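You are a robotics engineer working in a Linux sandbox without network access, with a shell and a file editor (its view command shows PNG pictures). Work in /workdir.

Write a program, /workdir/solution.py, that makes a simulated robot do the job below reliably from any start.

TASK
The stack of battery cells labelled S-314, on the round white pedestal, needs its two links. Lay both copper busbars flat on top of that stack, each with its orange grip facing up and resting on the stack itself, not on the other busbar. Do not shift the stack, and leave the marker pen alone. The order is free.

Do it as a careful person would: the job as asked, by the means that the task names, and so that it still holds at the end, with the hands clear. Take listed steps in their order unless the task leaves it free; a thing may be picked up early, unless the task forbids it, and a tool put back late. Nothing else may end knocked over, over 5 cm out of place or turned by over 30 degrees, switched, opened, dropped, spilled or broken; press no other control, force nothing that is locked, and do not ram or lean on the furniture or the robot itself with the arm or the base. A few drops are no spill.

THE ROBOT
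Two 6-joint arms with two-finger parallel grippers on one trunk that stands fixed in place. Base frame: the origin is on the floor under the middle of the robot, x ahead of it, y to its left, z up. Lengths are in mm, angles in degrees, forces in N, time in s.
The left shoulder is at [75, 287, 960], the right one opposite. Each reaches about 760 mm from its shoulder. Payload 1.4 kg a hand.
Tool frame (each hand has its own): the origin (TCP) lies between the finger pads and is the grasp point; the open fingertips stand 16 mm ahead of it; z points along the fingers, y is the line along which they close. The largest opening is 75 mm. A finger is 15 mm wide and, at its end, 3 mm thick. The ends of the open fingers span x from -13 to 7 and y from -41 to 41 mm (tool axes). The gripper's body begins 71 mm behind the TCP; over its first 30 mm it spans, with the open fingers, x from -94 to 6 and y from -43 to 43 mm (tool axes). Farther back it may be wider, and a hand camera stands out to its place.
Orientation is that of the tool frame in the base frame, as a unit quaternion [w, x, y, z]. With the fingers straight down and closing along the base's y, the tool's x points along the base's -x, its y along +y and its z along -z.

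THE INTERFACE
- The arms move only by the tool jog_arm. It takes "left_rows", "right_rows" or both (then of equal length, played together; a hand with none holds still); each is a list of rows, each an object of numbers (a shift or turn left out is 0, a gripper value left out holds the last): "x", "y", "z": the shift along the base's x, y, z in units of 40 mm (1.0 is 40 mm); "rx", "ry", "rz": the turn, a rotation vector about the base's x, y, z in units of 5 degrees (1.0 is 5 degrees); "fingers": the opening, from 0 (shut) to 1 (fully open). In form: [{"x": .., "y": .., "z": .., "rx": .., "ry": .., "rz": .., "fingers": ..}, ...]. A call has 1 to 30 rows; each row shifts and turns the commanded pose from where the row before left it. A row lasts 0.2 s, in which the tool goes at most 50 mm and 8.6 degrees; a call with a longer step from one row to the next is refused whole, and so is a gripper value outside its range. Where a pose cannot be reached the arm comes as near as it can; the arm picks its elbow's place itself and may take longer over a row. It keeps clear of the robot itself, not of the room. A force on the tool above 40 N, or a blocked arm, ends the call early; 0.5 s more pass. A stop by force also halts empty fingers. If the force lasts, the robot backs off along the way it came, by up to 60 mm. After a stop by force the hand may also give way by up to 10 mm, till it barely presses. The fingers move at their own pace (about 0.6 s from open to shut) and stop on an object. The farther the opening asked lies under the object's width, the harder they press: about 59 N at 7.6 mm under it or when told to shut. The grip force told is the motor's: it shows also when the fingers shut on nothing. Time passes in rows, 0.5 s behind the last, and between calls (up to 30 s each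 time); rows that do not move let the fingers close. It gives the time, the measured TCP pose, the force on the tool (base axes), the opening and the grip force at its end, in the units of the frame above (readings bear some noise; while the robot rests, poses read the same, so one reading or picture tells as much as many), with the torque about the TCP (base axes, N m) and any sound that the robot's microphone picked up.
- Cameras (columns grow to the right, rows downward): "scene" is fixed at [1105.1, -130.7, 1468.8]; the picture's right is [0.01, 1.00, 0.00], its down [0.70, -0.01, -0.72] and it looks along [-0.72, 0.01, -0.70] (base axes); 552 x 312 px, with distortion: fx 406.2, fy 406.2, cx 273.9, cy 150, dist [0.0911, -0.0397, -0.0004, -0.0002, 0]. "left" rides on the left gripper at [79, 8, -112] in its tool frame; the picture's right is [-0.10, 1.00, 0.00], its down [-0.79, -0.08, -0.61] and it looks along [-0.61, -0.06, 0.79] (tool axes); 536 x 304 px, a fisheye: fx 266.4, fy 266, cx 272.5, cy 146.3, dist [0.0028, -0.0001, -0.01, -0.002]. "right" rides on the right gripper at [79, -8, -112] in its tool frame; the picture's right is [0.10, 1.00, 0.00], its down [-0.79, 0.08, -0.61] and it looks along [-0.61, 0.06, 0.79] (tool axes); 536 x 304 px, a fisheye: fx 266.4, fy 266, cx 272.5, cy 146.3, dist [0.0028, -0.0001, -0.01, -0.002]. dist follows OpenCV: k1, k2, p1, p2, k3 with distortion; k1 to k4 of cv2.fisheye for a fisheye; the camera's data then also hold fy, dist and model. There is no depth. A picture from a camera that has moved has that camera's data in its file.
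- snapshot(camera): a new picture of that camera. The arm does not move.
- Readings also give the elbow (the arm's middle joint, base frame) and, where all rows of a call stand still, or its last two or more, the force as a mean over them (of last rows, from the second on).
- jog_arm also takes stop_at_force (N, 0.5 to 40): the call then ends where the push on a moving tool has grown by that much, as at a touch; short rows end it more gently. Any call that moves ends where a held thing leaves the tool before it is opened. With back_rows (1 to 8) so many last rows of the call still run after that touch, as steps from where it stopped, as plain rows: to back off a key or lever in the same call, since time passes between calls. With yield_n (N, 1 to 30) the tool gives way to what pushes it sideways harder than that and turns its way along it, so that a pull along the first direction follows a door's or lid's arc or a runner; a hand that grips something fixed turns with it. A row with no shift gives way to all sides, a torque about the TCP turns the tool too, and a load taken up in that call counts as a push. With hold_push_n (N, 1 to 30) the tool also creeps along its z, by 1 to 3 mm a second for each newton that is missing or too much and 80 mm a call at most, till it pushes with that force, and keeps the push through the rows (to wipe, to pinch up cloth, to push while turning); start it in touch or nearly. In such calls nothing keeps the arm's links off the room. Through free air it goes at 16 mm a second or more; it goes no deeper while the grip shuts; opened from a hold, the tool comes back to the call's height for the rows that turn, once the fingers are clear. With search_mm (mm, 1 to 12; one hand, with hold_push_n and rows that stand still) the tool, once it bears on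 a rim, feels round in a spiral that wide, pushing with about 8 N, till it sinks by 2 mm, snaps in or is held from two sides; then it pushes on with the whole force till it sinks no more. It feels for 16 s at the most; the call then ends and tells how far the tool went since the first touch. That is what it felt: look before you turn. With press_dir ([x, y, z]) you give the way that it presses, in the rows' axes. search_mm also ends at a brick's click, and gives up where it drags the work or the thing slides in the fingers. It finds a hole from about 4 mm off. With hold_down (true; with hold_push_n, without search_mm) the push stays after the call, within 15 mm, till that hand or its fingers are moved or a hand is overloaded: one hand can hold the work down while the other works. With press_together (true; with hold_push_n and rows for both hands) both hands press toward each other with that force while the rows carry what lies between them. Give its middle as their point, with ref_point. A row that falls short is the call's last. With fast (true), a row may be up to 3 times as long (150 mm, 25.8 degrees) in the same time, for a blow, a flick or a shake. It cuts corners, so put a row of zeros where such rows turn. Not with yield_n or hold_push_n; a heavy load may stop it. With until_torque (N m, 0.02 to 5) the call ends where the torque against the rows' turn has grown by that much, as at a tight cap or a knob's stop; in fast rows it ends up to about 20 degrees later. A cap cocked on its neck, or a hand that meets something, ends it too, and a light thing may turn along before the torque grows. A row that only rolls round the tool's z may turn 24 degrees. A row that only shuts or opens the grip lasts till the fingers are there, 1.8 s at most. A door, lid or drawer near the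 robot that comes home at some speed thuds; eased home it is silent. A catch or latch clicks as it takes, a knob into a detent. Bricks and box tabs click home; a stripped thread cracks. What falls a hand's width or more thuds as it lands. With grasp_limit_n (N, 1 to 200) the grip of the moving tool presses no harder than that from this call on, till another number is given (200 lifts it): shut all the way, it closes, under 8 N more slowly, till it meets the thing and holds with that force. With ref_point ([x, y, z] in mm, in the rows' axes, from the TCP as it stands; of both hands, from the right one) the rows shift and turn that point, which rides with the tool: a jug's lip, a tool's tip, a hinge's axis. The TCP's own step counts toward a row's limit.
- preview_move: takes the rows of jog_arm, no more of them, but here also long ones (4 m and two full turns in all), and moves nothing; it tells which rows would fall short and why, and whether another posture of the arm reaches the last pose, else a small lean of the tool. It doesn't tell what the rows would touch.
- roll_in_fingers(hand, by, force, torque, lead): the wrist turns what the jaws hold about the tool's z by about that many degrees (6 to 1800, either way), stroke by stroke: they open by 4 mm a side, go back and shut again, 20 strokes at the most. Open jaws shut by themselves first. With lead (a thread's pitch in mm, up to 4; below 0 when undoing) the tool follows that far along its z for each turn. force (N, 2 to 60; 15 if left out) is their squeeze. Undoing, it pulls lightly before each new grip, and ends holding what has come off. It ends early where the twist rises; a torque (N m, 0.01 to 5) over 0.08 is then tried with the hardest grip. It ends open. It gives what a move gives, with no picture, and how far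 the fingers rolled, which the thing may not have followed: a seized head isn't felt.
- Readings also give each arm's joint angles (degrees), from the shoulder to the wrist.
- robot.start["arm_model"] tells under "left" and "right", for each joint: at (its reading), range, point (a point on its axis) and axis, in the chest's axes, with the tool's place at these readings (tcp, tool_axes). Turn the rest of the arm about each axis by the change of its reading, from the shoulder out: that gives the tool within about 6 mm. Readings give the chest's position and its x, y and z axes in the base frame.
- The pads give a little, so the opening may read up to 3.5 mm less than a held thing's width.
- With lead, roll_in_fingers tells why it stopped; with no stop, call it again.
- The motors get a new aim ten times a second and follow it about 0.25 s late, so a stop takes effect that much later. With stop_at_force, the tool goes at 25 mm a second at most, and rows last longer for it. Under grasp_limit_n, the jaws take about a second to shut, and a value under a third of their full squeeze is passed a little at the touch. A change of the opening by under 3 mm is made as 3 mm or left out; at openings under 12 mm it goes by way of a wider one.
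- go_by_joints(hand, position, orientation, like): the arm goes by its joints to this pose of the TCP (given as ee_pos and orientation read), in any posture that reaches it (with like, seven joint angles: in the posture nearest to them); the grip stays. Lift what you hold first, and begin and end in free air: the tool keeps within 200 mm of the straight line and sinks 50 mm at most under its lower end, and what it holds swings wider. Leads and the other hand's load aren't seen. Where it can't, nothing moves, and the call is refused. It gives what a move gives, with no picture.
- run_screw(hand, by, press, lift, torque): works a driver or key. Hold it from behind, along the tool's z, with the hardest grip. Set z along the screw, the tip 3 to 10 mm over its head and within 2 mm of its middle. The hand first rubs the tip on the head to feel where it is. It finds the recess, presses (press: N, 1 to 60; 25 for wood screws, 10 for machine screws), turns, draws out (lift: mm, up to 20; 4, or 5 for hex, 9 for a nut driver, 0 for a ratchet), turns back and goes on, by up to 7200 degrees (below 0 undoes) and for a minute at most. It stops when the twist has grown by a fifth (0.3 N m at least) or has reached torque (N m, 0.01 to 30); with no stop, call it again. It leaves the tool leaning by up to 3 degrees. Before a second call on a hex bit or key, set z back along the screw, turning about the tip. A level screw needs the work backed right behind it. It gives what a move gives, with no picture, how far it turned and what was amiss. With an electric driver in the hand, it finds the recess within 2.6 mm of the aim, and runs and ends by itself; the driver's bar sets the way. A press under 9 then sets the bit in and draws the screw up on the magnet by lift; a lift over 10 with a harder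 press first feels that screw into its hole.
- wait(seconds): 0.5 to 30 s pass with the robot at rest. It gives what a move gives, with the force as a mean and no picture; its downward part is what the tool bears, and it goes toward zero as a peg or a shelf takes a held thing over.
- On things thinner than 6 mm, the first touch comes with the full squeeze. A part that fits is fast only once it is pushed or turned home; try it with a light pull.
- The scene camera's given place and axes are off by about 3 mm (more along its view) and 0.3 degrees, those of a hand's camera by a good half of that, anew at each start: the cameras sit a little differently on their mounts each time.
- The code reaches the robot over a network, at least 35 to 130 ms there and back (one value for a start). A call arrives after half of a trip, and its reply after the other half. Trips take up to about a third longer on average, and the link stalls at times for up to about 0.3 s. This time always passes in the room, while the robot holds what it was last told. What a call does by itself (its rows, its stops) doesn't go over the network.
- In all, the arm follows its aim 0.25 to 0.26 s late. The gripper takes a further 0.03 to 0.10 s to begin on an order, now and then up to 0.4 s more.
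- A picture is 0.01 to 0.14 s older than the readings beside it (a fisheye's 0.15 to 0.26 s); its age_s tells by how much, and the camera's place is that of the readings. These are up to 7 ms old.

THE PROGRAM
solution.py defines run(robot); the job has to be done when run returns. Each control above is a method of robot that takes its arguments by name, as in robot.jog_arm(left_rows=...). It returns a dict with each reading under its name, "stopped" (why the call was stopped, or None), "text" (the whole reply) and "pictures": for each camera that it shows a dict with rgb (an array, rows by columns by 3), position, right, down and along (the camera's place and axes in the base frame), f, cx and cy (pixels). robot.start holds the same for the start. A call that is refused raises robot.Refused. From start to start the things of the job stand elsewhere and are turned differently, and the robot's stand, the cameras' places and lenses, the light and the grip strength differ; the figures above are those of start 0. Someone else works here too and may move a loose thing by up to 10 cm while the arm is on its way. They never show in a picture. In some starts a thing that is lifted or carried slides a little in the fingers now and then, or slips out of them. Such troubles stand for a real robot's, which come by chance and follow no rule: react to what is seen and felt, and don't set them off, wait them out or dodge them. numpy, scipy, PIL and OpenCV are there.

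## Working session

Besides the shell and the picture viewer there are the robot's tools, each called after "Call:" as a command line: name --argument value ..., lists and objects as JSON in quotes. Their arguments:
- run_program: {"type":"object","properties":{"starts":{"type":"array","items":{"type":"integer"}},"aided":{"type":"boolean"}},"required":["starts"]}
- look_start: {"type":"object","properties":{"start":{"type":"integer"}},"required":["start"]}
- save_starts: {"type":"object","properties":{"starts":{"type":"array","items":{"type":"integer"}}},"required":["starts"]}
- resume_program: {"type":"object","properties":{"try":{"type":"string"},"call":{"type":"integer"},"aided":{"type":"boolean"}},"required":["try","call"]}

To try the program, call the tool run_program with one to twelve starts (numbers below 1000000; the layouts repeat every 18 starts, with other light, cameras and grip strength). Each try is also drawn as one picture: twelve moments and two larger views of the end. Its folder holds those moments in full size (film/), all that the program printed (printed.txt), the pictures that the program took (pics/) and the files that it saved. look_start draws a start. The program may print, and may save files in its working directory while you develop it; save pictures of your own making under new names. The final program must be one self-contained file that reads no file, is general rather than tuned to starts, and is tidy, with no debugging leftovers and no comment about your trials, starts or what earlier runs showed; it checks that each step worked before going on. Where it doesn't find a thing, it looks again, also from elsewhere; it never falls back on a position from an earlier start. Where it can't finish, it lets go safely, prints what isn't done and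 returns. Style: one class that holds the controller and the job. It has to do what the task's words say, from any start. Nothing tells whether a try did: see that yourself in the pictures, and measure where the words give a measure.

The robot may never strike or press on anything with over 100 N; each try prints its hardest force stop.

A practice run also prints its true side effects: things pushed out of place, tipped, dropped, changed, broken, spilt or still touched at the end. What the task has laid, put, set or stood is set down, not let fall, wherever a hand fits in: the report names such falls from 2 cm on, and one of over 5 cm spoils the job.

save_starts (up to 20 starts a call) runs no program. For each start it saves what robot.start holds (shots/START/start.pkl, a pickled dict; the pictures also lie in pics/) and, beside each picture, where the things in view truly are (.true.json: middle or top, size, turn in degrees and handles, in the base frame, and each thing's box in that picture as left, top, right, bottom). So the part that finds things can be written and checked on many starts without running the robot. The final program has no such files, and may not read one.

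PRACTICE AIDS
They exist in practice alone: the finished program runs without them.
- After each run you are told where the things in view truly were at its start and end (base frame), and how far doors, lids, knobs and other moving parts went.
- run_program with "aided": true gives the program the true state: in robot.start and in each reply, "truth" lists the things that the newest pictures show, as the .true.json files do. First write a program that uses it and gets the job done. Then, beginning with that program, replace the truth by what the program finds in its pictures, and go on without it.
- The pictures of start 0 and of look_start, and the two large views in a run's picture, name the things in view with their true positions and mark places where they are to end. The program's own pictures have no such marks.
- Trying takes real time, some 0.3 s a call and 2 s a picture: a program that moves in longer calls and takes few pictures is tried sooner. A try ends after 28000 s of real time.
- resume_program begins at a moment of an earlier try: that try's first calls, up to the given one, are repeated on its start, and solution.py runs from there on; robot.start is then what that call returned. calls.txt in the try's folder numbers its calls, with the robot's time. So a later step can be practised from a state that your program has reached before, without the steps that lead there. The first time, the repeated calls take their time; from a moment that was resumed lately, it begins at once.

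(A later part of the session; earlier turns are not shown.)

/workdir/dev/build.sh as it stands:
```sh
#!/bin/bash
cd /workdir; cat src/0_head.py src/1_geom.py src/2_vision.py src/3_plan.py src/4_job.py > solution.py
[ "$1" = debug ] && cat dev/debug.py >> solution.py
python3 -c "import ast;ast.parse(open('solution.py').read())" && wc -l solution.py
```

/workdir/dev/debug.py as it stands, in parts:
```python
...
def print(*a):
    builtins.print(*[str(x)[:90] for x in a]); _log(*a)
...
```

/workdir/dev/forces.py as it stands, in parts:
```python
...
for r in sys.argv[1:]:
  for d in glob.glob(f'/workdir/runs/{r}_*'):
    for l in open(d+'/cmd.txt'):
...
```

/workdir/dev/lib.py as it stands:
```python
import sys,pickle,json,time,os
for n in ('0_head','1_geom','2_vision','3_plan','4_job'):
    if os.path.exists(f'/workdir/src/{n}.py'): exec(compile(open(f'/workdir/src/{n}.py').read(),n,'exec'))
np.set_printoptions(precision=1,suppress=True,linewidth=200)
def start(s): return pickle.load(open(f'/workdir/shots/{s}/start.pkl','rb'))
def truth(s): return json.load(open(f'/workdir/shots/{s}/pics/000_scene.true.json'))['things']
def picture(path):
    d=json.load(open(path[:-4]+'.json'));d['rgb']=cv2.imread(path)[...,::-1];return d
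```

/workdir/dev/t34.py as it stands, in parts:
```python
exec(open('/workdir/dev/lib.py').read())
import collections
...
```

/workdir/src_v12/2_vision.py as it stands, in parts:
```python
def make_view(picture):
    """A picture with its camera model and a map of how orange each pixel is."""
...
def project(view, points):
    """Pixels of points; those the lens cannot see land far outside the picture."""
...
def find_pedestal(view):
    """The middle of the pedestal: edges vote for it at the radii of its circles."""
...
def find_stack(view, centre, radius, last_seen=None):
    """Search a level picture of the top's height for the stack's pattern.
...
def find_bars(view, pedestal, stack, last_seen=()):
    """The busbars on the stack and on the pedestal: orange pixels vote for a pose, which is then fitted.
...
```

View /workdir/runs/063_start5066/film.png

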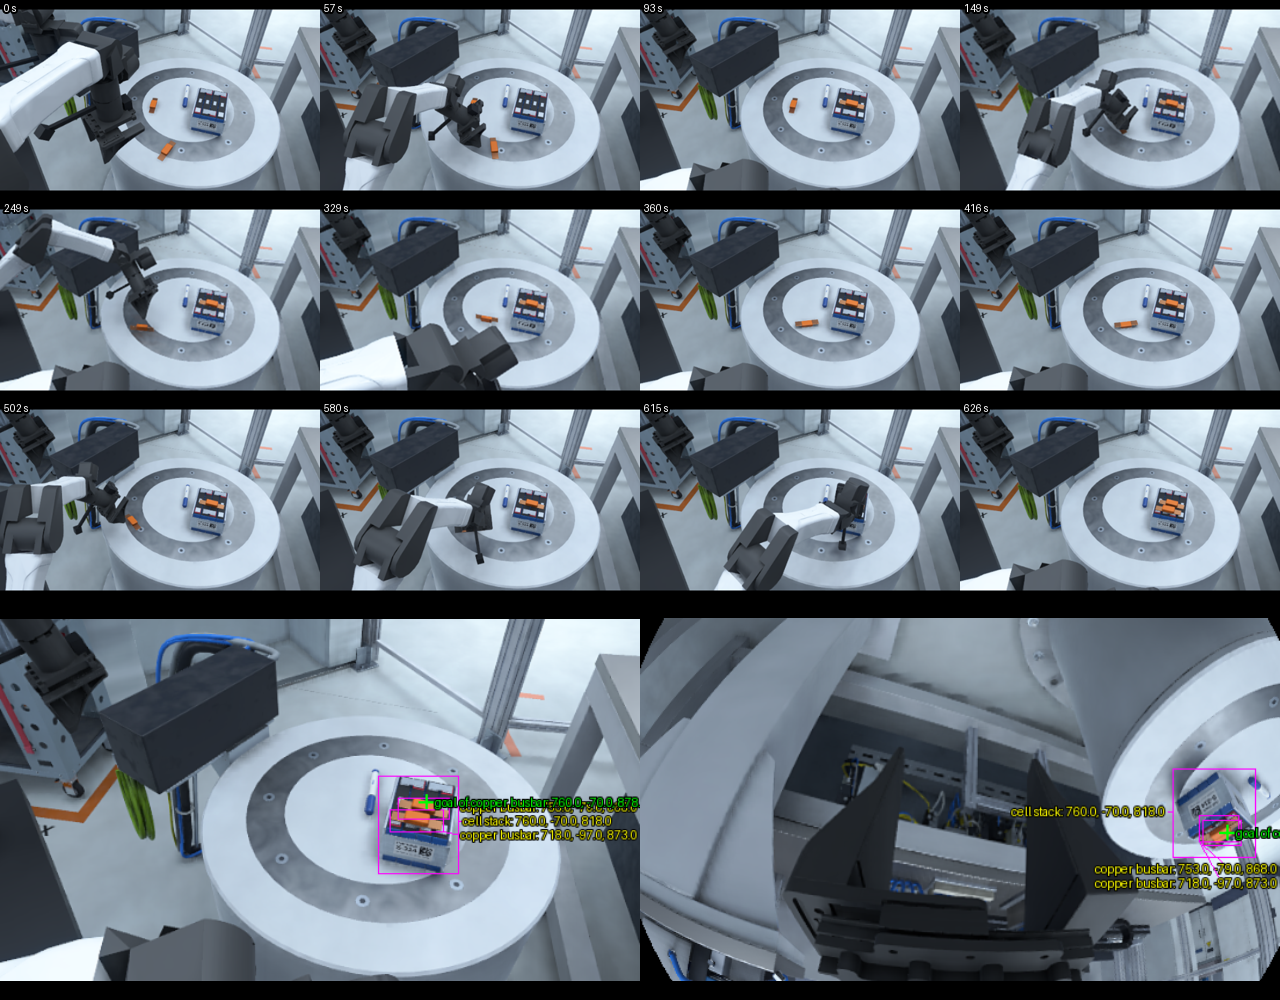

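```bash
cd /workdir && f=$(find runs/063_start5066 -name cmd.txt); awk '$1>=186 && $1<=212' $f | cut -c1-200; l=$(find runs/063_start5066 -name log.txt); awk '$1>=186 && $1<=212' $l | cut -c1-200; dev/build.sh && awk 'length>120' solution.py | wc -l; python3 -m pyflakes solution.py 2>&1 | head; md5sum solution.py
```

```text
192 move/travel/rest/survey right p [ 247.8 -408.6 1032.9] lead [-0.8  0.5  0.1] q [-30.2 -14.4 104.2  75.6   0.3   0.2] qa-q [-0.2  0.1  0. ] bias [ 0.2 -0.8  0.4] F [-0.7, 1.9, -2.0] 
199 move/travel/come_near/approach/take left p [608.2  74.  832.4] lead [ -3.   -0.7 -11.1] q [-15.2  56.2  64.6  22.3 -35.3 -38.2] qa-q [ 1.2  0.  -0.1] bias [-0.2  0.1 -0.2] F [0.9, 0.2, 1.8] 
202 move/approach/take/step/work left p [622.2   5.  812.7] lead [-0.7 -0.5 -6.2] q [-21.7  69.8  42.4  29.  -31.5 -32.8] qa-q [ 1.5 -2.   1.3] bias [-0.1 -0.1 -0. ] F [-8.4, 3.6, 0.1] 
203 recover/work/run/<module>/_run_code left p [622.4   4.8 813.4] lead [-0.9 -0.3 -6.9] q [-21.7  70.2  41.5  29.6 -31.4 -32.3] qa-q [ 1.2 -1.1  0.6] bias [ 0.1 -0.6  0.3] F [-9.4, 3.2, 0.3] 
211 move/travel/rest/survey left p [ 273.2  298.7 1032.5] lead [-1.7  2.8 -0.9] q [ -0.2 -15.7 105.3  75.4  -0.    0.6] qa-q [-0.1  0.3  0.2] bias [ 0.1 -0.6  0.3] F [1.7, -0.5, 2.0] 
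192 survey stack [763.5 -57. ] y-141 [754.7 -67.4 863.5] y125 r0 m0.06 s1.09 mg12 way[ 15.3 -31.1 -40.2] laid=True | [646.7  -7.7 770. ] y-77 r180 m0.15 s1.04 
192 choose_grasp left ends=False sides cost 84 head -65 tilt 49 layer right 
199 sight d[ -2.1 -35.7   5.7] E[-0.3  0.5 -0.7] miss[-80.8  14.9  40. ] r180 m0.03 str466 
211 survey stack [763.5 -57. ] y-141 [754.8 -67.3 863.5] y125 r0 m0.06 s1.09 mg12 way[ 15.4 -31.2 -40.3] laid=True | [565.9  11.7 770. ] y104 r0 m0.14 s1.04 
211 choose_grasp right ends=True ends cost 1 head 374 tilt 45 layer right 
1461 solution.py
0
python3.13: No module named pyflakes
1178d64804787b1ff06b38a80978c801  solution.py
```

Call:
run_program --starts '[228,229,230,231,232,233,234,235,236,237,238,239]'

```text
start 228: the program ran to its end; ended at 103 s after 75 calls; force stops 0; side effects: none; picture: runs/064_start228/film.png
truly, at the start (base frame, mm): copper busbar middle [658.0, -218.0, 777.0], turned -43.0 degrees; cell stack middle [821.0, -184.0, 818.0], turned -110.0 degrees; copper busbar middle [540.0, -32.0, 777.0], turned 160.0 degrees
truly, at the end (base frame, mm): copper busbar middle [826.0, -197.0, 871.0], turned -90.0 degrees; cell stack middle [821.0, -184.0, 818.0], turned -110.0 degrees; copper busbar middle [784.0, -194.0, 872.0], turned 85.0 degrees
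Both busbars lie on the stack.

start 229: the program ran to its end; ended at 130 s after 91 calls; force stops 0; side effects: none; picture: runs/064_start229/film.png
truly, at the start (base frame, mm): copper busbar middle [552.0, -15.0, 777.0], turned -1.0 degrees; cell stack middle [781.0, -27.0, 818.0], turned 20.0 degrees; copper busbar middle [513.0, 144.0, 777.0], turned -105.0 degrees
truly, at the end (base frame, mm): copper busbar middle [772.0, -29.0, 868.0], turned -70.0 degrees; cell stack middle [781.0, -27.0, 818.0], turned 20.0 degrees; copper busbar middle [730.0, -44.0, 873.0], turned -70.0 degrees
Both busbars lie on the stack.

start 230: the program ran to its end; ended at 165 s after 103 calls; force stops 0; side effects: none; picture: runs/064_start230/film.png
truly, at the start (base frame, mm): copper busbar middle [610.0, -61.0, 777.0], turned -125.0 degrees; cell stack middle [704.0, -149.0, 818.0], turned 54.0 degrees; copper busbar middle [550.0, 115.0, 777.0], turned 118.0 degrees
truly, at the end (base frame, mm): copper busbar middle [692.0, -167.0, 868.0], turned -40.0 degrees; cell stack middle [704.0, -149.0, 818.0], turned 54.0 degrees; copper busbar middle [714.0, -132.0, 868.0], turned 139.0 degrees
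Setback: something has been moved.
Both busbars lie on the stack.

start 231: the program ran to its end; ended at 96 s after 65 calls; force stops 0; side effects: none; picture: runs/064_start231/film.png
truly, at the start (base frame, mm): copper busbar middle [509.0, -71.0, 777.0], turned -100.0 degrees; cell stack middle [678.0, -141.0, 818.0], turned 126.0 degrees; copper busbar middle [445.0, 72.0, 777.0], turned 94.0 degrees
truly, at the end (base frame, mm): copper busbar middle [666.0, -126.0, 868.0], turned -138.0 degrees; cell stack middle [678.0, -141.0, 818.0], turned 126.0 degrees; copper busbar middle [640.0, -98.0, 873.0], turned 43.0 degrees
Both busbars lie on the stack.

start 232: the program ran to its end; ended at 160 s after 108 calls; force stops 0; side effects: none; picture: runs/064_start232/film.png
truly, at the start (base frame, mm): copper busbar middle [500.0, -63.0, 777.0], turned -20.0 degrees; cell stack middle [716.0, 52.0, 818.0], turned -133.0 degrees; copper busbar middle [536.0, 144.0, 777.0], turned -16.0 degrees
truly, at the end (base frame, mm): copper busbar middle [708.0, 43.0, 868.0], turned -45.0 degrees; cell stack middle [716.0, 52.0, 818.0], turned -133.0 degrees; copper busbar middle [684.0, 10.0, 873.0], turned -42.0 degrees
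Setback: the busbar is not where it was seen.
Both busbars lie on the stack.

start 233: the program ran to its end; ended at 134 s after 91 calls; force stops 0; side effects: none; picture: runs/064_start233/film.png
truly, at the start (base frame, mm): copper busbar middle [583.0, 76.0, 777.0], turned -32.0 degrees; cell stack middle [631.0, -97.0, 818.0], turned -180.0 degrees; copper busbar middle [433.0, 75.0, 777.0], turned 176.0 degrees; marker pen middle [660.0, 189.0, 779.0], turned -135.0 degrees
truly, at the end (base frame, mm): copper busbar middle [608.0, -95.0, 868.0], turned -90.0 degrees; cell stack middle [631.0, -97.0, 818.0], turned -180.0 degrees; copper busbar middle [648.0, -95.0, 868.0], turned 96.0 degrees
Setback: something has been moved.
Both busbars lie on the stack.

start 234: the program ran to its end; ended at 187 s after 135 calls; force stops 0; side effects: none; picture: runs/064_start234/film.png
truly, at the start (base frame, mm): copper busbar middle [622.0, -148.0, 777.0], turned 113.0 degrees; cell stack middle [767.0, -100.0, 818.0], turned 161.0 degrees; copper busbar middle [506.0, 136.0, 777.0], turned 58.0 degrees
truly, at the end (base frame, mm): copper busbar middle [754.0, -99.0, 868.0], turned 83.0 degrees; cell stack middle [767.0, -100.0, 818.0], turned 161.0 degrees; copper busbar middle [715.0, -94.0, 873.0], turned 78.0 degrees
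Setback: something has been moved.
Both busbars lie on the stack.

start 235: the program ran to its end; ended at 190 s after 131 calls; force stops 0; side effects: none; picture: runs/064_start235/film.png
truly, at the start (base frame, mm): copper busbar middle [535.0, 85.0, 777.0], turned -167.0 degrees; cell stack middle [650.0, -109.0, 818.0], turned 56.0 degrees; copper busbar middle [593.0, 160.0, 777.0], turned -15.0 degrees
truly, at the end (base frame, mm): copper busbar middle [633.0, -128.0, 868.0], turned -34.0 degrees; cell stack middle [650.0, -109.0, 818.0], turned 56.0 degrees; copper busbar middle [662.0, -98.0, 868.0], turned -37.0 degrees
Setback: the busbar is not where it was seen.
Both busbars lie on the stack.

start 236: the program ran to its end; ended at 243 s after 162 calls; force stops 0; side effects: none; picture: runs/064_start236/film.png
truly, at the start (base frame, mm): copper busbar middle [483.0, -42.0, 777.0], turned 127.0 degrees; cell stack middle [692.0, -13.0, 818.0], turned 99.0 degrees; copper busbar middle [559.0, 112.0, 777.0], turned 170.0 degrees
truly, at the end (base frame, mm): copper busbar middle [699.0, 0.0, 871.0], turned 109.0 degrees; cell stack middle [692.0, -13.0, 818.0], turned 99.0 degrees; copper busbar middle [664.0, -35.0, 871.0], turned 108.0 degrees
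Setback: the busbar is not where it was seen.
Setback: stopped in row 6 (left hand): the held thing left the tool; the commanded pose is now the measured one.
Setback: stopped in row 5 (right hand): the held thing left the tool; the commanded pose is now the measured one.
Both busbars lie on the stack.

start 237: the program ran to its end; ended at 158 s after 112 calls; force stops 0; side effects: none; picture: runs/064_start237/film.png
truly, at the start (base frame, mm): copper busbar middle [491.0, -65.0, 777.0], turned 124.0 degrees; cell stack middle [790.0, -177.0, 818.0], turned -176.0 degrees; copper busbar middle [469.0, 33.0, 777.0], turned -131.0 degrees
truly, at the end (base frame, mm): copper busbar middle [782.0, -174.0, 868.0], turned 92.0 degrees; cell stack middle [790.0, -177.0, 818.0], turned -176.0 degrees; copper busbar middle [736.0, -182.0, 873.0], turned -86.0 degrees
Both busbars lie on the stack.

start 238: the program ran to its end; ended at 119 s after 85 calls; force stops 0; side effects: none; picture: runs/064_start238/film.png
truly, at the start (base frame, mm): copper busbar middle [655.0, -211.0, 777.0], turned -141.0 degrees; cell stack middle [808.0, -135.0, 818.0], turned 45.0 degrees; copper busbar middle [579.0, -5.0, 777.0], turned 84.0 degrees
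truly, at the end (base frame, mm): copper busbar middle [764.0, -164.0, 873.0], turned 125.0 degrees; cell stack middle [808.0, -135.0, 818.0], turned 45.0 degrees; copper busbar middle [795.0, -142.0, 868.0], turned 122.0 degrees
Both busbars lie on the stack.

start 239: the program ran to its end; ended at 183 s after 133 calls; force stops 0; side effects: none; picture: runs/064_start239/film.png
truly, at the start (base frame, mm): copper busbar middle [670.0, 50.0, 777.0], turned 23.0 degrees; cell stack middle [786.0, -48.0, 818.0], turned -134.0 degrees; copper busbar middle [508.0, 44.0, 777.0], turned -121.0 degrees
truly, at the end (base frame, mm): copper busbar middle [746.0, -78.0, 873.0], turned -55.0 degrees; cell stack middle [786.0, -48.0, 818.0], turned -134.0 degrees; copper busbar middle [777.0, -54.0, 868.0], turned -60.0 degrees
Both busbars lie on the stack.
```

```bash
cd /workdir && ls runs/064_start232/pics | head -40; ls runs/064_start232/film; cat dev/mont.py; head -5 runs/064_start232/calls.txt
```

```text
000_left.json
000_left.png
000_right.json
000_right.png
000_scene.json
000_scene.png
004_scene.json
004_scene.png
005_scene.json
005_scene.png
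007_right.json
007_right.png
010_right.json
010_right.png
012_right.json
012_right.png
016_left.json
016_left.png
021_scene.json
021_scene.png
022_right.json
022_right.png
025_scene.json
025_scene.png
028_scene.json
028_scene.png
029_right.json
029_right.png
031_right.json
031_right.png
038_right.json
038_right.png
042_right.json
042_right.png
045_right.json
045_right.png
046_scene.json
046_scene.png
054_scene.json
054_scene.png
00_0s.png
01_13s.png
02_35s.png
03_47s.png
04_64s.png
05_71s.png
06_87s.png
07_101s.png
08_116s.png
09_139s.png
10_150s.png
11_160s.png
import sys,cv2,numpy as np,glob
def mont(files,out,cols=3,scale=1):
    ims=[]
    for f in files:
        im=cv2.imread(f);c=np.zeros((312,552,3),np.uint8);h,w=min(312,im.shape[0]),min(552,im.shape[1]);c[:h,:w]=im[:h,:w]
        c=cv2.resize(c,None,fx=scale,fy=scale,interpolation=cv2.INTER_CUBIC)
        cv2.putText(c,f.split('/')[-1][:-4],(5,14),0,0.45,(0,0,255),1);ims.append(c)
    while len(ims)%cols: ims.append(np.zeros_like(ims[0]))
    cv2.imwrite(out,np.vstack([np.hstack(ims[i:i+cols]) for i in range(0,len(ims),cols)]))
if __name__=='__main__':
    mont(sys.argv[3:],'/workdir/m0.png',int(sys.argv[1]),float(sys.argv[2]))
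1 2.6 s jog_arm
2 5.4 s jog_arm
3 5.5 s snapshot
4 5.9 s snapshot
5 9.5 s jog_arm
```

Call:
run_program --starts '[240,241,242,243,244,245,246,247,248,249,250,251]'

```text
start 240: the program ran to its end; ended at 91 s after 62 calls; force stops 0; side effects: none; picture: runs/065_start240/film.png
truly, at the start (base frame, mm): copper busbar middle [472.0, -37.0, 777.0], turned -2.0 degrees; cell stack middle [692.0, -27.0, 818.0], turned 27.0 degrees; copper busbar middle [537.0, 59.0, 777.0], turned 85.0 degrees
truly, at the end (base frame, mm): copper busbar middle [672.0, -40.0, 868.0], turned -65.0 degrees; cell stack middle [692.0, -27.0, 818.0], turned 27.0 degrees; copper busbar middle [703.0, -16.0, 868.0], turned 115.0 degrees
Both busbars lie on the stack.

start 241: the program ran to its end; ended at 134 s after 94 calls; force stops 0; side effects: none; picture: runs/065_start241/film.png
truly, at the start (base frame, mm): copper busbar middle [530.0, 72.0, 777.0], turned -60.0 degrees; cell stack middle [681.0, -62.0, 818.0], turned 80.0 degrees; copper busbar middle [596.0, 107.0, 777.0], turned 158.0 degrees
truly, at the end (base frame, mm): copper busbar middle [701.0, -50.0, 871.0], turned -80.0 degrees; cell stack middle [681.0, -62.0, 818.0], turned 80.0 degrees; copper busbar middle [662.0, -72.0, 871.0], turned 103.0 degrees
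Both busbars lie on the stack.

start 242: the program ran to its end; ended at 249 s after 164 calls; force stops 0; side effects: none; picture: runs/065_start242/film.png
truly, at the start (base frame, mm): copper busbar middle [537.0, -99.0, 777.0], turned -158.0 degrees; cell stack middle [760.0, -70.0, 818.0], turned -141.0 degrees; copper busbar middle [624.0, 116.0, 777.0], turned -135.0 degrees
truly, at the end (base frame, mm): copper busbar middle [751.0, -75.0, 868.0], turned 128.0 degrees; cell stack middle [760.0, -70.0, 818.0], turned -141.0 degrees; copper busbar middle [718.0, -100.0, 873.0], turned -51.0 degrees
Setback: something has been moved.
Setback: stopped in row 7 (right hand): the held thing left the tool; the commanded pose is now the measured one.
Setback: stopped in row 5 (right hand): the held thing left the tool; the commanded pose is now the measured one.
Setback: stopped in row 5 (right hand): the held thing left the tool; the commanded pose is now the measured one.
Both busbars lie on the stack.

start 243: the program ran to its end; ended at 177 s after 129 calls; force stops 0; side effects: none; picture: runs/065_start243/film.png
truly, at the start (base frame, mm): copper busbar middle [569.0, 57.0, 777.0], turned 53.0 degrees; cell stack middle [713.0, -107.0, 818.0], turned 65.0 degrees; copper busbar middle [549.0, 156.0, 777.0], turned -78.0 degrees
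truly, at the end (base frame, mm): copper busbar middle [737.0, -98.0, 871.0], turned 91.0 degrees; cell stack middle [713.0, -107.0, 818.0], turned 65.0 degrees; copper busbar middle [690.0, -113.0, 871.0], turned -90.0 degrees
Both busbars lie on the stack.

start 244: the program ran to its end; ended at 269 s after 189 calls; force stops 0; side effects: none; picture: runs/065_start244/film.png
truly, at the start (base frame, mm): copper busbar middle [659.0, -18.0, 777.0], turned -165.0 degrees; cell stack middle [685.0, -226.0, 818.0], turned 37.0 degrees; copper busbar middle [579.0, 47.0, 777.0], turned -101.0 degrees
truly, at the end (base frame, mm): copper busbar middle [669.0, -237.0, 868.0], turned 119.0 degrees; cell stack middle [685.0, -226.0, 818.0], turned 37.0 degrees; copper busbar middle [699.0, -212.0, 868.0], turned -57.0 degrees
Setback: stopped in row 5 (right hand): the held thing left the tool; the commanded pose is now the measured one.
Setback: stopped in row 5 (right hand): the held thing left the tool; the commanded pose is now the measured one.
Setback: stopped in row 7 (right hand): the held thing left the tool; the commanded pose is now the measured one.
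Both busbars lie on the stack.

start 245: the program ran to its end; ended at 130 s after 88 calls; force stops 0; side effects: none; picture: runs/065_start245/film.png
truly, at the start (base frame, mm): copper busbar middle [523.0, -34.0, 777.0], turned 124.0 degrees; cell stack middle [703.0, -130.0, 818.0], turned 110.0 degrees; copper busbar middle [491.0, 101.0, 777.0], turned -150.0 degrees; marker pen middle [641.0, 76.0, 779.0], turned -135.0 degrees
truly, at the end (base frame, mm): copper busbar middle [727.0, -129.0, 871.0], turned 106.0 degrees; cell stack middle [703.0, -130.0, 818.0], turned 110.0 degrees; copper busbar middle [681.0, -128.0, 871.0], turned -72.0 degrees
Both busbars lie on the stack.

start 246: the program ran to its end; ended at 103 s after 63 calls; force stops 0; side effects: none; picture: runs/065_start246/film.png
truly, at the start (base frame, mm): copper busbar middle [658.0, -218.0, 777.0], turned -43.0 degrees; cell stack middle [821.0, -184.0, 818.0], turned -110.0 degrees; copper busbar middle [540.0, -32.0, 777.0], turned 160.0 degrees
truly, at the end (base frame, mm): copper busbar middle [828.0, -204.0, 871.0], turned -92.0 degrees; cell stack middle [821.0, -184.0, 818.0], turned -110.0 degrees; copper busbar middle [787.0, -191.0, 871.0], turned 84.0 degrees
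Setback: something has been moved.
Both busbars lie on the stack.

start 247: the program ran to its end; ended at 285 s after 187 calls; force stops 0; side effects: none; picture: runs/065_start247/film.png
truly, at the start (base frame, mm): copper busbar middle [552.0, -16.0, 777.0], turned -1.0 degrees; cell stack middle [781.0, -27.0, 818.0], turned 20.0 degrees; copper busbar middle [513.0, 144.0, 777.0], turned -105.0 degrees
truly, at the end (base frame, mm): copper busbar middle [732.0, -47.0, 873.0], turned -74.0 degrees; cell stack middle [781.0, -27.0, 818.0], turned 20.0 degrees; copper busbar middle [773.0, -36.0, 868.0], turned -72.0 degrees
Setback: something has been moved.
Setback: stopped in row 5 (right hand): the held thing left the tool; the commanded pose is now the measured one.
Setback: stopped in row 5 (left hand): the held thing left the tool; the commanded pose is now the measured one.
Setback: stopped in row 6 (right hand): the held thing left the tool; the commanded pose is now the measured one.
Both busbars lie on the stack.

start 248: the program ran to its end; ended at 148 s after 99 calls; force stops 0; side effects: none; picture: runs/065_start248/film.png
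truly, at the start (base frame, mm): copper busbar middle [610.0, -61.0, 777.0], turned -125.0 degrees; cell stack middle [704.0, -149.0, 818.0], turned 54.0 degrees; copper busbar middle [550.0, 115.0, 777.0], turned 118.0 degrees
truly, at the end (base frame, mm): copper busbar middle [693.0, -166.0, 868.0], turned -41.0 degrees; cell stack middle [704.0, -149.0, 818.0], turned 54.0 degrees; copper busbar middle [717.0, -132.0, 868.0], turned 140.0 degrees
Setback: something has been moved.
Both busbars lie on the stack.

start 249: the program ran to its end; ended at 114 s after 75 calls; force stops 0; side effects: none; picture: runs/065_start249/film.png
truly, at the start (base frame, mm): copper busbar middle [509.0, -71.0, 777.0], turned -100.0 degrees; cell stack middle [678.0, -141.0, 818.0], turned 126.0 degrees; copper busbar middle [445.0, 72.0, 777.0], turned 94.0 degrees
truly, at the end (base frame, mm): copper busbar middle [669.0, -133.0, 868.0], turned -141.0 degrees; cell stack middle [678.0, -141.0, 818.0], turned 126.0 degrees; copper busbar middle [648.0, -98.0, 873.0], turned 36.0 degrees
Setback: something has been moved.
Both busbars lie on the stack.

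start 250: the program ran to its end; ended at 154 s after 109 calls; force stops 0; side effects: none; picture: runs/065_start250/film.png
truly, at the start (base frame, mm): copper busbar middle [500.0, -63.0, 777.0], turned -20.0 degrees; cell stack middle [716.0, 52.0, 818.0], turned -133.0 degrees; copper busbar middle [536.0, 144.0, 777.0], turned -16.0 degrees
truly, at the end (base frame, mm): copper busbar middle [707.0, 38.0, 868.0], turned -38.0 degrees; cell stack middle [716.0, 52.0, 818.0], turned -133.0 degrees; copper busbar middle [675.0, 10.0, 873.0], turned -50.0 degrees
Setback: stopped in row 5 (right hand): the held thing left the tool; the commanded pose is now the measured one.
Both busbars lie on the stack.

start 251: the program ran to its end; ended at 156 s after 102 calls; force stops 0; side effects: none; picture: runs/065_start251/film.png
truly, at the start (base frame, mm): copper busbar middle [583.0, 76.0, 777.0], turned -32.0 degrees; cell stack middle [631.0, -97.0, 818.0], turned -180.0 degrees; copper busbar middle [433.0, 75.0, 777.0], turned 176.0 degrees
truly, at the end (base frame, mm): copper busbar middle [611.0, -100.0, 868.0], turned -84.0 degrees; cell stack middle [631.0, -97.0, 818.0], turned -180.0 degrees; copper busbar middle [650.0, -96.0, 868.0], turned 95.0 degrees
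Setback: something has been moved.
Both busbars lie on the stack.
```

```bash
cd /workdir && cat > dev/t35.py <<'E'
exec(open('/workdir/dev/lib.py').read())
import glob
ims=[]
for d in sorted(sum((glob.glob(f'/workdir/runs/{r}_*') for r in sys.argv[1:]),[])):
    f=sorted(glob.glob(d+'/pics/*_scene.png'))[-1]
    view=make_view(picture(f)); ped=find_pedestal(view)
    first=make_view(picture(sorted(glob.glob(d+'/pics/*_scene.png'))[1]))
    st=find_stack(first,ped,330)
    u,v=project(view,st.p); size=view.K[0,0]/np.linalg.norm(st.p-view.position); h=115*size
    k=270/(2*h); M=np.array([[k,0,135-k*u],[0,k,135-k*v]])
    im=cv2.warpAffine(view.rgb,M,(270,270),flags=cv2.INTER_CUBIC)
    cv2.putText(im,d.split('start')[1],(5,20),0,0.7,(255,255,0),2); ims.append(im)
while len(ims)%6: ims.append(0*ims[0])
cv2.imwrite('/workdir/dev/ends.png',np.vstack([np.hstack(ims[i:i+6]) for i in range(0,len(ims),6)])[...,::-1])
E
python3 dev/t35.py 064 065
```

```text
(no output)
```

View /workdir/dev/ends.png

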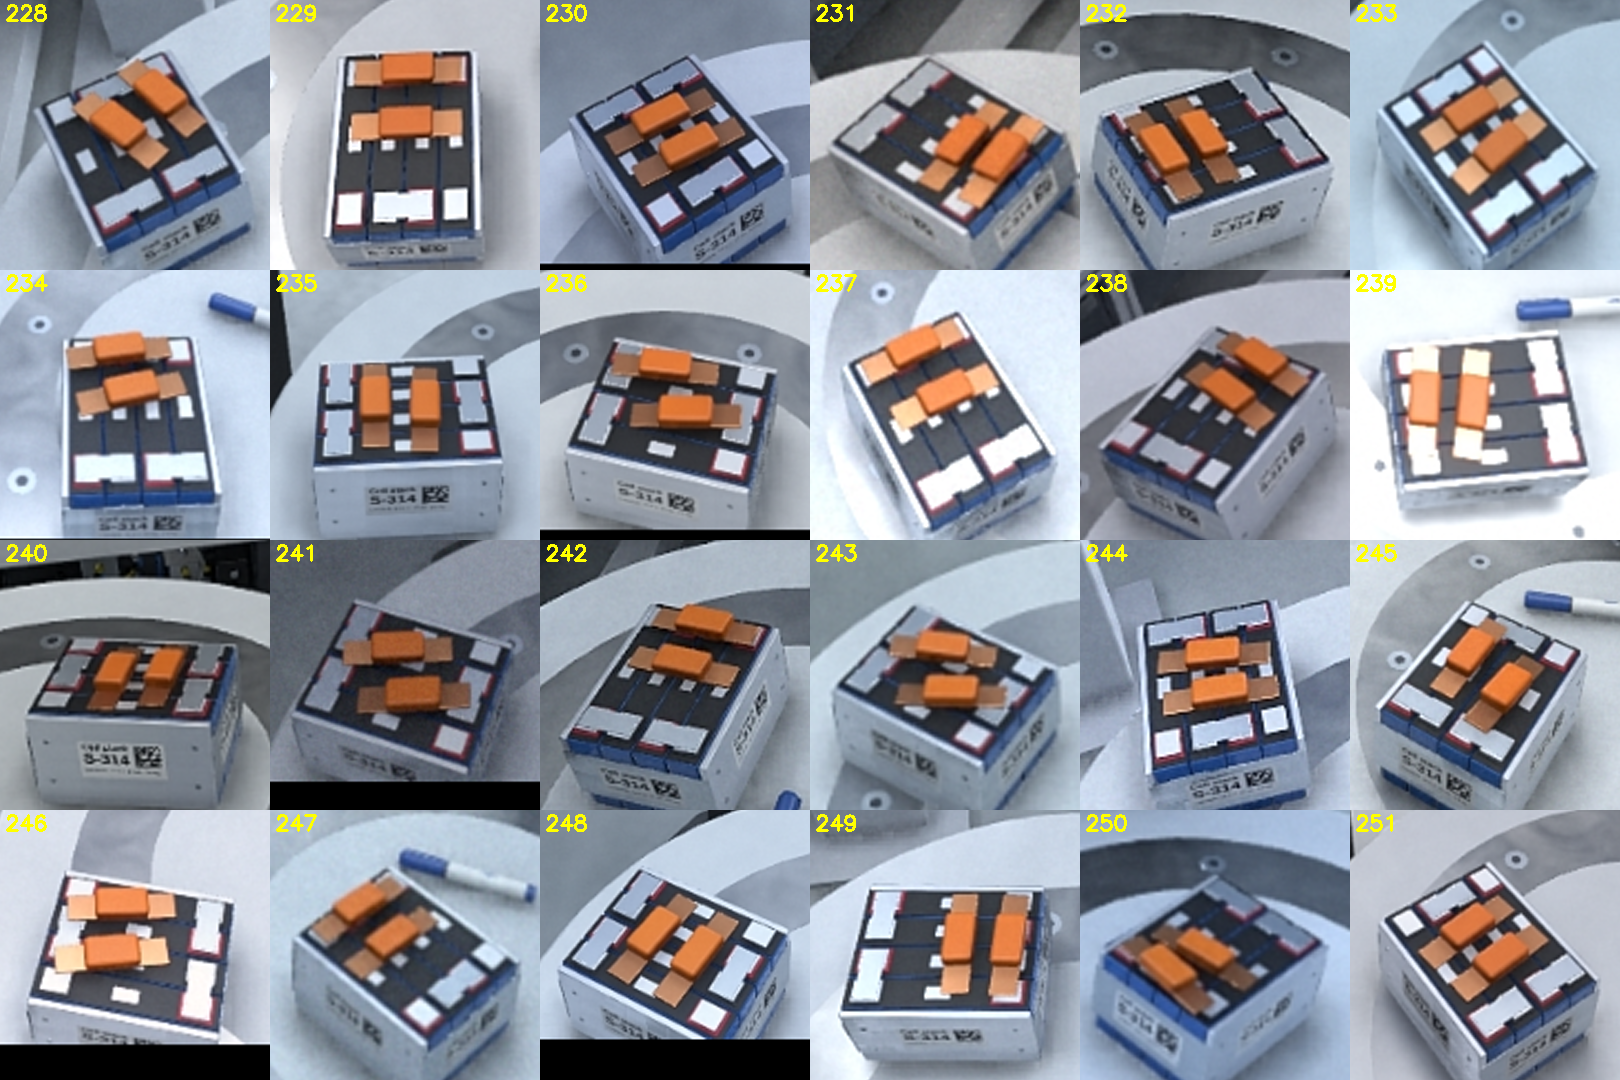

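```bash
cd /workdir && cat > dev/t36.py <<'E'
exec(open('/workdir/dev/lib.py').read())
import glob
for d in sys.argv[1:]:
    print(d); F=sorted(glob.glob(f'/workdir/runs/{d}/pics/*.png'))
    v0=make_view(picture([f for f in F if 'scene' in f][1])); ped=find_pedestal(v0); st=find_stack(v0,ped,330)
    for f in F:
        if 'scene' in f:
            v=make_view(picture(f)); print('  ',f.split('/')[-1],[ (b.p.round().tolist(),round(b.yaw)) for b in find_bars(v,ped,st)])
        else: print('  ',f.split('/')[-1], np.round(picture(f)['position']))
E
python3 dev/t36.py 064_start232 064_start235 064_start236 | cut -c1-150 | awk '/^064/{n=0} {n++; if(n<48) print}'
```

```text
064_start232
   000_left.png [ 210.  177. 1135.]
   000_right.png [ 195. -451. 1132.]
   000_scene.png [([535.0, 154.0, 770.0], 163), ([498.0, -55.0, 770.0], 158)]
   004_scene.png [([535.0, 154.0, 770.0], 163), ([498.0, -55.0, 770.0], 158)]
   005_scene.png [([535.0, 154.0, 770.0], 163), ([498.0, -55.0, 770.0], 158)]
   007_right.png [ 326. -201. 1088.]
   010_right.png [ 234.  -48. 1088.]
   012_right.png [ 394. -360. 1088.]
   016_left.png [ 312.  168. 1090.]
   021_scene.png [([545.0, -104.0, 770.0], 161), ([534.0, 154.0, 770.0], 163)]
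   022_right.png [ 437. -235.  854.]
   025_scene.png [([545.0, -104.0, 770.0], 161), ([534.0, 154.0, 770.0], 163)]
   028_scene.png [([535.0, 154.0, 770.0], 163), ([563.0, -115.0, 770.0], 152)]
   029_right.png [ 489. -290.  854.]
   031_right.png [ 518. -244.  843.]
   038_right.png [ 524. -236.  823.]
   042_right.png [ 524. -236.  858.]
   045_right.png [612. -59. 868.]
   046_scene.png []
   054_scene.png []
   060_scene.png [([707.0, 48.0, 864.0], 134), ([535.0, 154.0, 770.0], 163)]
   061_scene.png [([707.0, 48.0, 864.0], 134), ([535.0, 154.0, 770.0], 163)]
   064_scene.png [([707.0, 48.0, 864.0], 134), ([534.0, 154.0, 770.0], 163)]
   065_left.png [353. 220. 853.]
   067_left.png [400. 174. 821.]
   074_left.png [411. 176. 805.]
   077_left.png [410. 176. 838.]
   080_left.png [408. 192. 846.]
   081_scene.png [([707.0, 48.0, 864.0], 134), ([511.0, 153.0, 770.0], 119)]
   093_scene.png [([707.0, 48.0, 864.0], 134), ([513.0, 127.0, 770.0], 140)]
   096_scene.png [([707.0, 48.0, 864.0], 134), ([513.0, 127.0, 770.0], 139)]
   097_right.png [397. -24. 855.]
   099_right.png [436.   4. 845.]
   105_right.png [443.  15. 826.]
   108_right.png [444.  15. 861.]
   111_right.png [596. -98. 908.]
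   112_scene.png [([707.0, 47.0, 864.0], 134)]
   124_scene.png [([710.0, 47.0, 864.0], 128)]
   129_scene.png [([684.0, 19.0, 864.0], 137), ([706.0, 48.0, 864.0], 134)]
   130_scene.png [([684.0, 19.0, 864.0], 137), ([707.0, 48.0, 864.0], 134)]
064_start235
   000_left.png [ 219.  157. 1136.]
   000_right.png [ 186.  -76. 1133.]
   000_scene.png [([589.0, 159.0, 770.0], 164), ([530.0, 84.0, 770.0], 12)]
   004_scene.png [([589.0, 159.0, 770.0], 164), ([530.0, 84.0, 770.0], 12)]
   007_scene.png [([589.0, 159.0, 770.0], 164), ([549.0, 24.0, 770.0], 4)]
   008_right.png [344.  37. 852.]
   012_scene.png [([589.0, 159.0, 770.0], 164), ([549.0, 24.0, 770.0], 5)]
   015_scene.png [([589.0, 159.0, 770.0], 164), ([549.0, 24.0, 770.0], 5)]
   016_left.png [391. 223. 854.]
   018_left.png [441. 195. 825.]
   025_left.png [453. 197. 807.]
   029_left.png [450. 197. 840.]
   031_left.png [379. 203. 855.]
   032_scene.png [([476.0, 177.0, 770.0], 145), ([549.0, 24.0, 770.0], 5)]
   045_scene.png [([508.0, 137.0, 770.0], 153), ([549.0, 24.0, 770.0], 5)]
   048_scene.png [([508.0, 137.0, 770.0], 153), ([549.0, 24.0, 770.0], 4)]
   049_right.png [426. -37. 855.]
   051_right.png [458.  12. 846.]
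   058_right.png [466.  21. 821.]
   060_right.png [451.   5. 847.]
   066_right.png [461.  17. 824.]
   070_right.png [458.  15. 859.]
   073_right.png [ 579. -216.  892.]
   074_scene.png [([643.0, -85.0, 864.0], -46), ([548.0, 23.0, 770.0], -171)]
   084_scene.png [([549.0, 24.0, 770.0], 6)]
   089_scene.png [([660.0, -101.0, 864.0], 143), ([549.0, 24.0, 770.0], 5)]
   090_scene.png [([660.0, -101.0, 864.0], 143), ([549.0, 24.0, 770.0], 5)]
   093_scene.png [([660.0, -101.0, 864.0], 143), ([549.0, 24.0, 770.0], 5)]
   094_right.png [357.  -1. 853.]
   096_right.png [415.  -5. 818.]
   102_right.png [428.   4. 804.]
   105_right.png [427.   2. 838.]
   108_right.png [505. -68. 835.]
   109_scene.png [([660.0, -101.0, 864.0], 143)]
   122_scene.png [([660.0, -101.0, 864.0], 143), ([508.0, 62.0, 770.0], 86)]
   124_scene.png [([660.0, -101.0, 864.0], 143), ([509.0, 62.0, 770.0], 87)]
   125_right.png [315.  67. 853.]
   127_right.png [374.  65. 843.]
   132_right.png [384.  66. 826.]
   136_right.png [383.  65. 859.]
   138_right.png [ 559. -250.  889.]
   139_scene.png [([660.0, -101.0, 864.0], 143)]
   147_scene.png [([660.0, -101.0, 864.0], 143)]
   151_scene.png [([632.0, -132.0, 864.0], 146), ([660.0, -101.0, 864.0], 143)]
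   152_scene.png [([632.0, -132.0, 864.0], 146), ([660.0, -101.0, 864.0], 143)]
064_start236
   000_left.png [ 175.  108. 1135.]
   000_right.png [ 188. -461. 1131.]
   000_scene.png [([562.0, 113.0, 770.0], 171), ([485.0, -41.0, 770.0], 127)]
   004_scene.png [([561.0, 113.0, 770.0], 171), ([485.0, -40.0, 770.0], 127)]
   005_scene.png [([562.0, 113.0, 770.0], 171), ([485.0, -40.0, 770.0], 127)]
   007_right.png [ 320. -184. 1087.]
   010_right.png [ 228.  -27. 1088.]
   012_right.png [ 384. -356. 1088.]
   016_left.png [ 324.  191. 1090.]
   021_scene.png [([562.0, 113.0, 770.0], 171), ([485.0, -41.0, 770.0], 127)]
   022_right.png [ 335. -162.  853.]
   024_right.png [ 376. -132.  843.]
   027_scene.png [([561.0, 113.0, 770.0], 171), ([506.0, -105.0, 770.0], 130)]
   030_scene.png [([561.0, 113.0, 770.0], 171), ([506.0, -105.0, 770.0], 130)]
   031_right.png [ 362. -234.  855.]
   033_right.png [ 402. -203.  844.]
   040_right.png [ 413. -195.  822.]
   044_right.png [ 413. -196.  856.]
   047_right.png [569. -56. 891.]
   048_scene.png [([670.0, -14.0, 864.0], 108), ([562.0, 113.0, 770.0], 171)]
   058_scene.png [([696.0, -0.0, 864.0], 109), ([562.0, 113.0, 770.0], 171)]
   067_scene.png [([699.0, -0.0, 864.0], 110), ([561.0, 113.0, 770.0], 171)]
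   073_scene.png [([701.0, 1.0, 864.0], 112), ([562.0, 113.0, 770.0], 171)]
   076_scene.png [([701.0, 1.0, 864.0], 112), ([562.0, 113.0, 770.0], 171)]
   077_left.png [370. 152. 854.]
   079_left.png [418. 133. 820.]
   086_left.png [433. 143. 804.]
   089_left.png [433. 143. 838.]
   095_scene.png [([701.0, 1.0, 864.0], 112), ([597.0, 129.0, 770.0], -6)]
   097_scene.png [([701.0, 1.0, 864.0], 112), ([597.0, 129.0, 770.0], -6)]
   098_left.png [394. 157. 855.]
   100_left.png [442. 147. 829.]
   107_left.png [459. 157. 808.]
   111_left.png [456. 157. 850.]
   114_left.png [413. 165. 841.]
   115_scene.png [([701.0, 1.0, 864.0], 112)]
   131_scene.png [([701.0, 1.0, 864.0], 112), ([504.0, 43.0, 770.0], 140)]
   133_scene.png [([701.0, 1.0, 864.0], 112), ([505.0, 43.0, 770.0], 140)]
   134_right.png [ 386. -107.  853.]
   136_right.png [418. -68. 848.]
   141_right.png [423. -60. 828.]
   147_scene.png [([701.0, 1.0, 864.0], 112), ([521.0, 64.0, 770.0], 135)]
   149_scene.png [([701.0, 1.0, 864.0], 112), ([521.0, 63.0, 770.0], 135)]
   150_right.png [390. -78. 854.]
   152_right.png [426. -42. 848.]
   157_right.png [430. -35. 827.]
```

Call:
run_program --starts '[252,253,254,255,256,257,258,259,260,261,262,263]'

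```text
start 252: the program ran to its end; ended at 155 s after 106 calls; force stops 0; side effects: none; picture: runs/066_start252/film.png
truly, at the start (base frame, mm): copper busbar middle [622.0, -148.0, 777.0], turned 113.0 degrees; cell stack middle [767.0, -100.0, 818.0], turned 161.0 degrees; copper busbar middle [506.0, 136.0, 777.0], turned 58.0 degrees
truly, at the end (base frame, mm): copper busbar middle [756.0, -94.0, 868.0], turned 82.0 degrees; cell stack middle [767.0, -100.0, 818.0], turned 161.0 degrees; copper busbar middle [715.0, -89.0, 873.0], turned 74.0 degrees
Setback: something has been moved.
Both busbars lie on the stack.

start 253: the program ran to its end; ended at 166 s after 118 calls; force stops 0; side effects: none; picture: runs/066_start253/film.png
truly, at the start (base frame, mm): copper busbar middle [535.0, 85.0, 777.0], turned -167.0 degrees; cell stack middle [650.0, -109.0, 818.0], turned 56.0 degrees; copper busbar middle [593.0, 160.0, 777.0], turned -15.0 degrees
truly, at the end (base frame, mm): copper busbar middle [663.0, -94.0, 868.0], turned -35.0 degrees; cell stack middle [650.0, -109.0, 818.0], turned 56.0 degrees; copper busbar middle [636.0, -127.0, 868.0], turned -36.0 degrees
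Setback: stopped in row 9 (left hand): the held thing left the tool; the commanded pose is now the measured one.
Both busbars lie on the stack.

start 254: the program ran to its end; ended at 149 s after 98 calls; force stops 0; side effects: none; picture: runs/066_start254/film.png
truly, at the start (base frame, mm): copper busbar middle [483.0, -42.0, 777.0], turned 127.0 degrees; cell stack middle [692.0, -13.0, 818.0], turned 99.0 degrees; copper busbar middle [559.0, 112.0, 777.0], turned 170.0 degrees
truly, at the end (base frame, mm): copper busbar middle [695.0, 4.0, 871.0], turned 115.0 degrees; cell stack middle [692.0, -13.0, 818.0], turned 99.0 degrees; copper busbar middle [669.0, -32.0, 871.0], turned 115.0 degrees
Setback: something has been moved.
Both busbars lie on the stack.

start 255: the program ran to its end; ended at 139 s after 97 calls; force stops 0; side effects: none; picture: runs/066_start255/film.png
truly, at the start (base frame, mm): copper busbar middle [491.0, -65.0, 777.0], turned 124.0 degrees; cell stack middle [790.0, -177.0, 818.0], turned -176.0 degrees; copper busbar middle [469.0, 33.0, 777.0], turned -131.0 degrees
truly, at the end (base frame, mm): copper busbar middle [782.0, -177.0, 868.0], turned 93.0 degrees; cell stack middle [790.0, -177.0, 818.0], turned -176.0 degrees; copper busbar middle [738.0, -182.0, 873.0], turned -84.0 degrees
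Setback: something has been moved.
Both busbars lie on the stack.

start 256: the program ran to its end; ended at 167 s after 111 calls; force stops 0; side effects: none; picture: runs/066_start256/film.png
truly, at the start (base frame, mm): copper busbar middle [655.0, -211.0, 777.0], turned -141.0 degrees; cell stack middle [808.0, -135.0, 818.0], turned 45.0 degrees; copper busbar middle [579.0, -5.0, 777.0], turned 84.0 degrees
truly, at the end (base frame, mm): copper busbar middle [769.0, -168.0, 873.0], turned 131.0 degrees; cell stack middle [808.0, -135.0, 818.0], turned 45.0 degrees; copper busbar middle [801.0, -138.0, 868.0], turned 125.0 degrees
Setback: something has been moved.
Both busbars lie on the stack.

start 257: the program ran to its end; ended at 193 s after 132 calls; force stops 0; side effects: none; picture: runs/066_start257/film.png
truly, at the start (base frame, mm): copper busbar middle [670.0, 50.0, 777.0], turned 23.0 degrees; cell stack middle [786.0, -48.0, 818.0], turned -134.0 degrees; copper busbar middle [508.0, 44.0, 777.0], turned -121.0 degrees
truly, at the end (base frame, mm): copper busbar middle [744.0, -78.0, 873.0], turned 135.0 degrees; cell stack middle [786.0, -48.0, 818.0], turned -134.0 degrees; copper busbar middle [775.0, -51.0, 868.0], turned -52.0 degrees
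Both busbars lie on the stack.

start 258: the program ran to its end; ended at 377 s after 213 calls; force stops 0; side effects: none; picture: runs/066_start258/film.png
truly, at the start (base frame, mm): copper busbar middle [472.0, -37.0, 777.0], turned -2.0 degrees; cell stack middle [692.0, -27.0, 818.0], turned 27.0 degrees; copper busbar middle [537.0, 60.0, 777.0], turned 85.0 degrees
truly, at the end (base frame, mm): copper busbar middle [709.0, -19.0, 868.0], turned -61.0 degrees; cell stack middle [692.0, -27.0, 818.0], turned 27.0 degrees; copper busbar middle [669.0, -37.0, 868.0], turned 121.0 degrees
Setback: stopped in row 5 (right hand): the held thing left the tool; the commanded pose is now the measured one.
Setback: stopped in row 5 (right hand): the held thing left the tool; the commanded pose is now the measured one.
Setback: the busbar lies another way up than it seemed from afar.
Setback: the busbar lies another way up than it seemed from afar.
Setback: the busbar lies another way up than it seemed from afar.
Setback: the fingers did not close on the grip.
Setback: the busbar lies another way up than it seemed from afar.
Both busbars lie on the stack.

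start 259: the program ran to its end; ended at 130 s after 91 calls; force stops 0; side effects: none; picture: runs/066_start259/film.png
truly, at the start (base frame, mm): copper busbar middle [530.0, 72.0, 777.0], turned -60.0 degrees; cell stack middle [681.0, -61.0, 818.0], turned 80.0 degrees; copper busbar middle [596.0, 107.0, 777.0], turned 158.0 degrees
truly, at the end (base frame, mm): copper busbar middle [699.0, -48.0, 871.0], turned -82.0 degrees; cell stack middle [681.0, -61.0, 818.0], turned 80.0 degrees; copper busbar middle [661.0, -70.0, 871.0], turned 99.0 degrees
Both busbars lie on the stack.

start 260: the program ran to its end; ended at 166 s after 116 calls; force stops 0; side effects: none; picture: runs/066_start260/film.png
truly, at the start (base frame, mm): copper busbar middle [537.0, -99.0, 777.0], turned -158.0 degrees; cell stack middle [760.0, -70.0, 818.0], turned -141.0 degrees; copper busbar middle [624.0, 116.0, 777.0], turned -135.0 degrees
truly, at the end (base frame, mm): copper busbar middle [746.0, -76.0, 868.0], turned 127.0 degrees; cell stack middle [760.0, -70.0, 818.0], turned -141.0 degrees; copper busbar middle [717.0, -106.0, 873.0], turned -48.0 degrees
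Setback: something has been moved.
Both busbars lie on the stack.

start 261: the program ran to its end; ended at 190 s after 129 calls; force stops 0; side effects: none; picture: runs/066_start261/film.png
truly, at the start (base frame, mm): copper busbar middle [569.0, 57.0, 777.0], turned 53.0 degrees; cell stack middle [713.0, -107.0, 818.0], turned 65.0 degrees; copper busbar middle [549.0, 156.0, 777.0], turned -78.0 degrees
truly, at the end (base frame, mm): copper busbar middle [719.0, -88.0, 868.0], turned 148.0 degrees; cell stack middle [713.0, -107.0, 818.0], turned 65.0 degrees; copper busbar middle [703.0, -124.0, 868.0], turned -31.0 degrees
Setback: something has been moved.
Both busbars lie on the stack.

start 262: the program ran to its end; ended at 225 s after 157 calls; force stops 0; side effects: none; picture: runs/066_start262/film.png
truly, at the start (base frame, mm): copper busbar middle [659.0, -18.0, 777.0], turned -165.0 degrees; cell stack middle [685.0, -225.0, 818.0], turned 37.0 degrees; copper busbar middle [579.0, 47.0, 777.0], turned -101.0 degrees
truly, at the end (base frame, mm): copper busbar middle [669.0, -236.0, 868.0], turned -60.0 degrees; cell stack middle [685.0, -225.0, 818.0], turned 37.0 degrees; copper busbar middle [704.0, -217.0, 868.0], turned -60.0 degrees
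Setback: something has been moved.
Setback: stopped in row 7 (right hand): the held thing left the tool; the commanded pose is now the measured one.
Both busbars lie on the stack.

start 263: the program ran to its end; ended at 169 s after 122 calls; force stops 0; side effects: none; picture: runs/066_start263/film.png
truly, at the start (base frame, mm): copper busbar middle [523.0, -34.0, 777.0], turned 124.0 degrees; cell stack middle [703.0, -130.0, 818.0], turned 110.0 degrees; copper busbar middle [491.0, 100.0, 777.0], turned -150.0 degrees
truly, at the end (base frame, mm): copper busbar middle [724.0, -133.0, 871.0], turned 105.0 degrees; cell stack middle [703.0, -130.0, 818.0], turned 110.0 degrees; copper busbar middle [680.0, -131.0, 871.0], turned 108.0 degrees
Setback: stopped in row 5 (right hand): the held thing left the tool; the commanded pose is now the measured one.
Both busbars lie on the stack.
```

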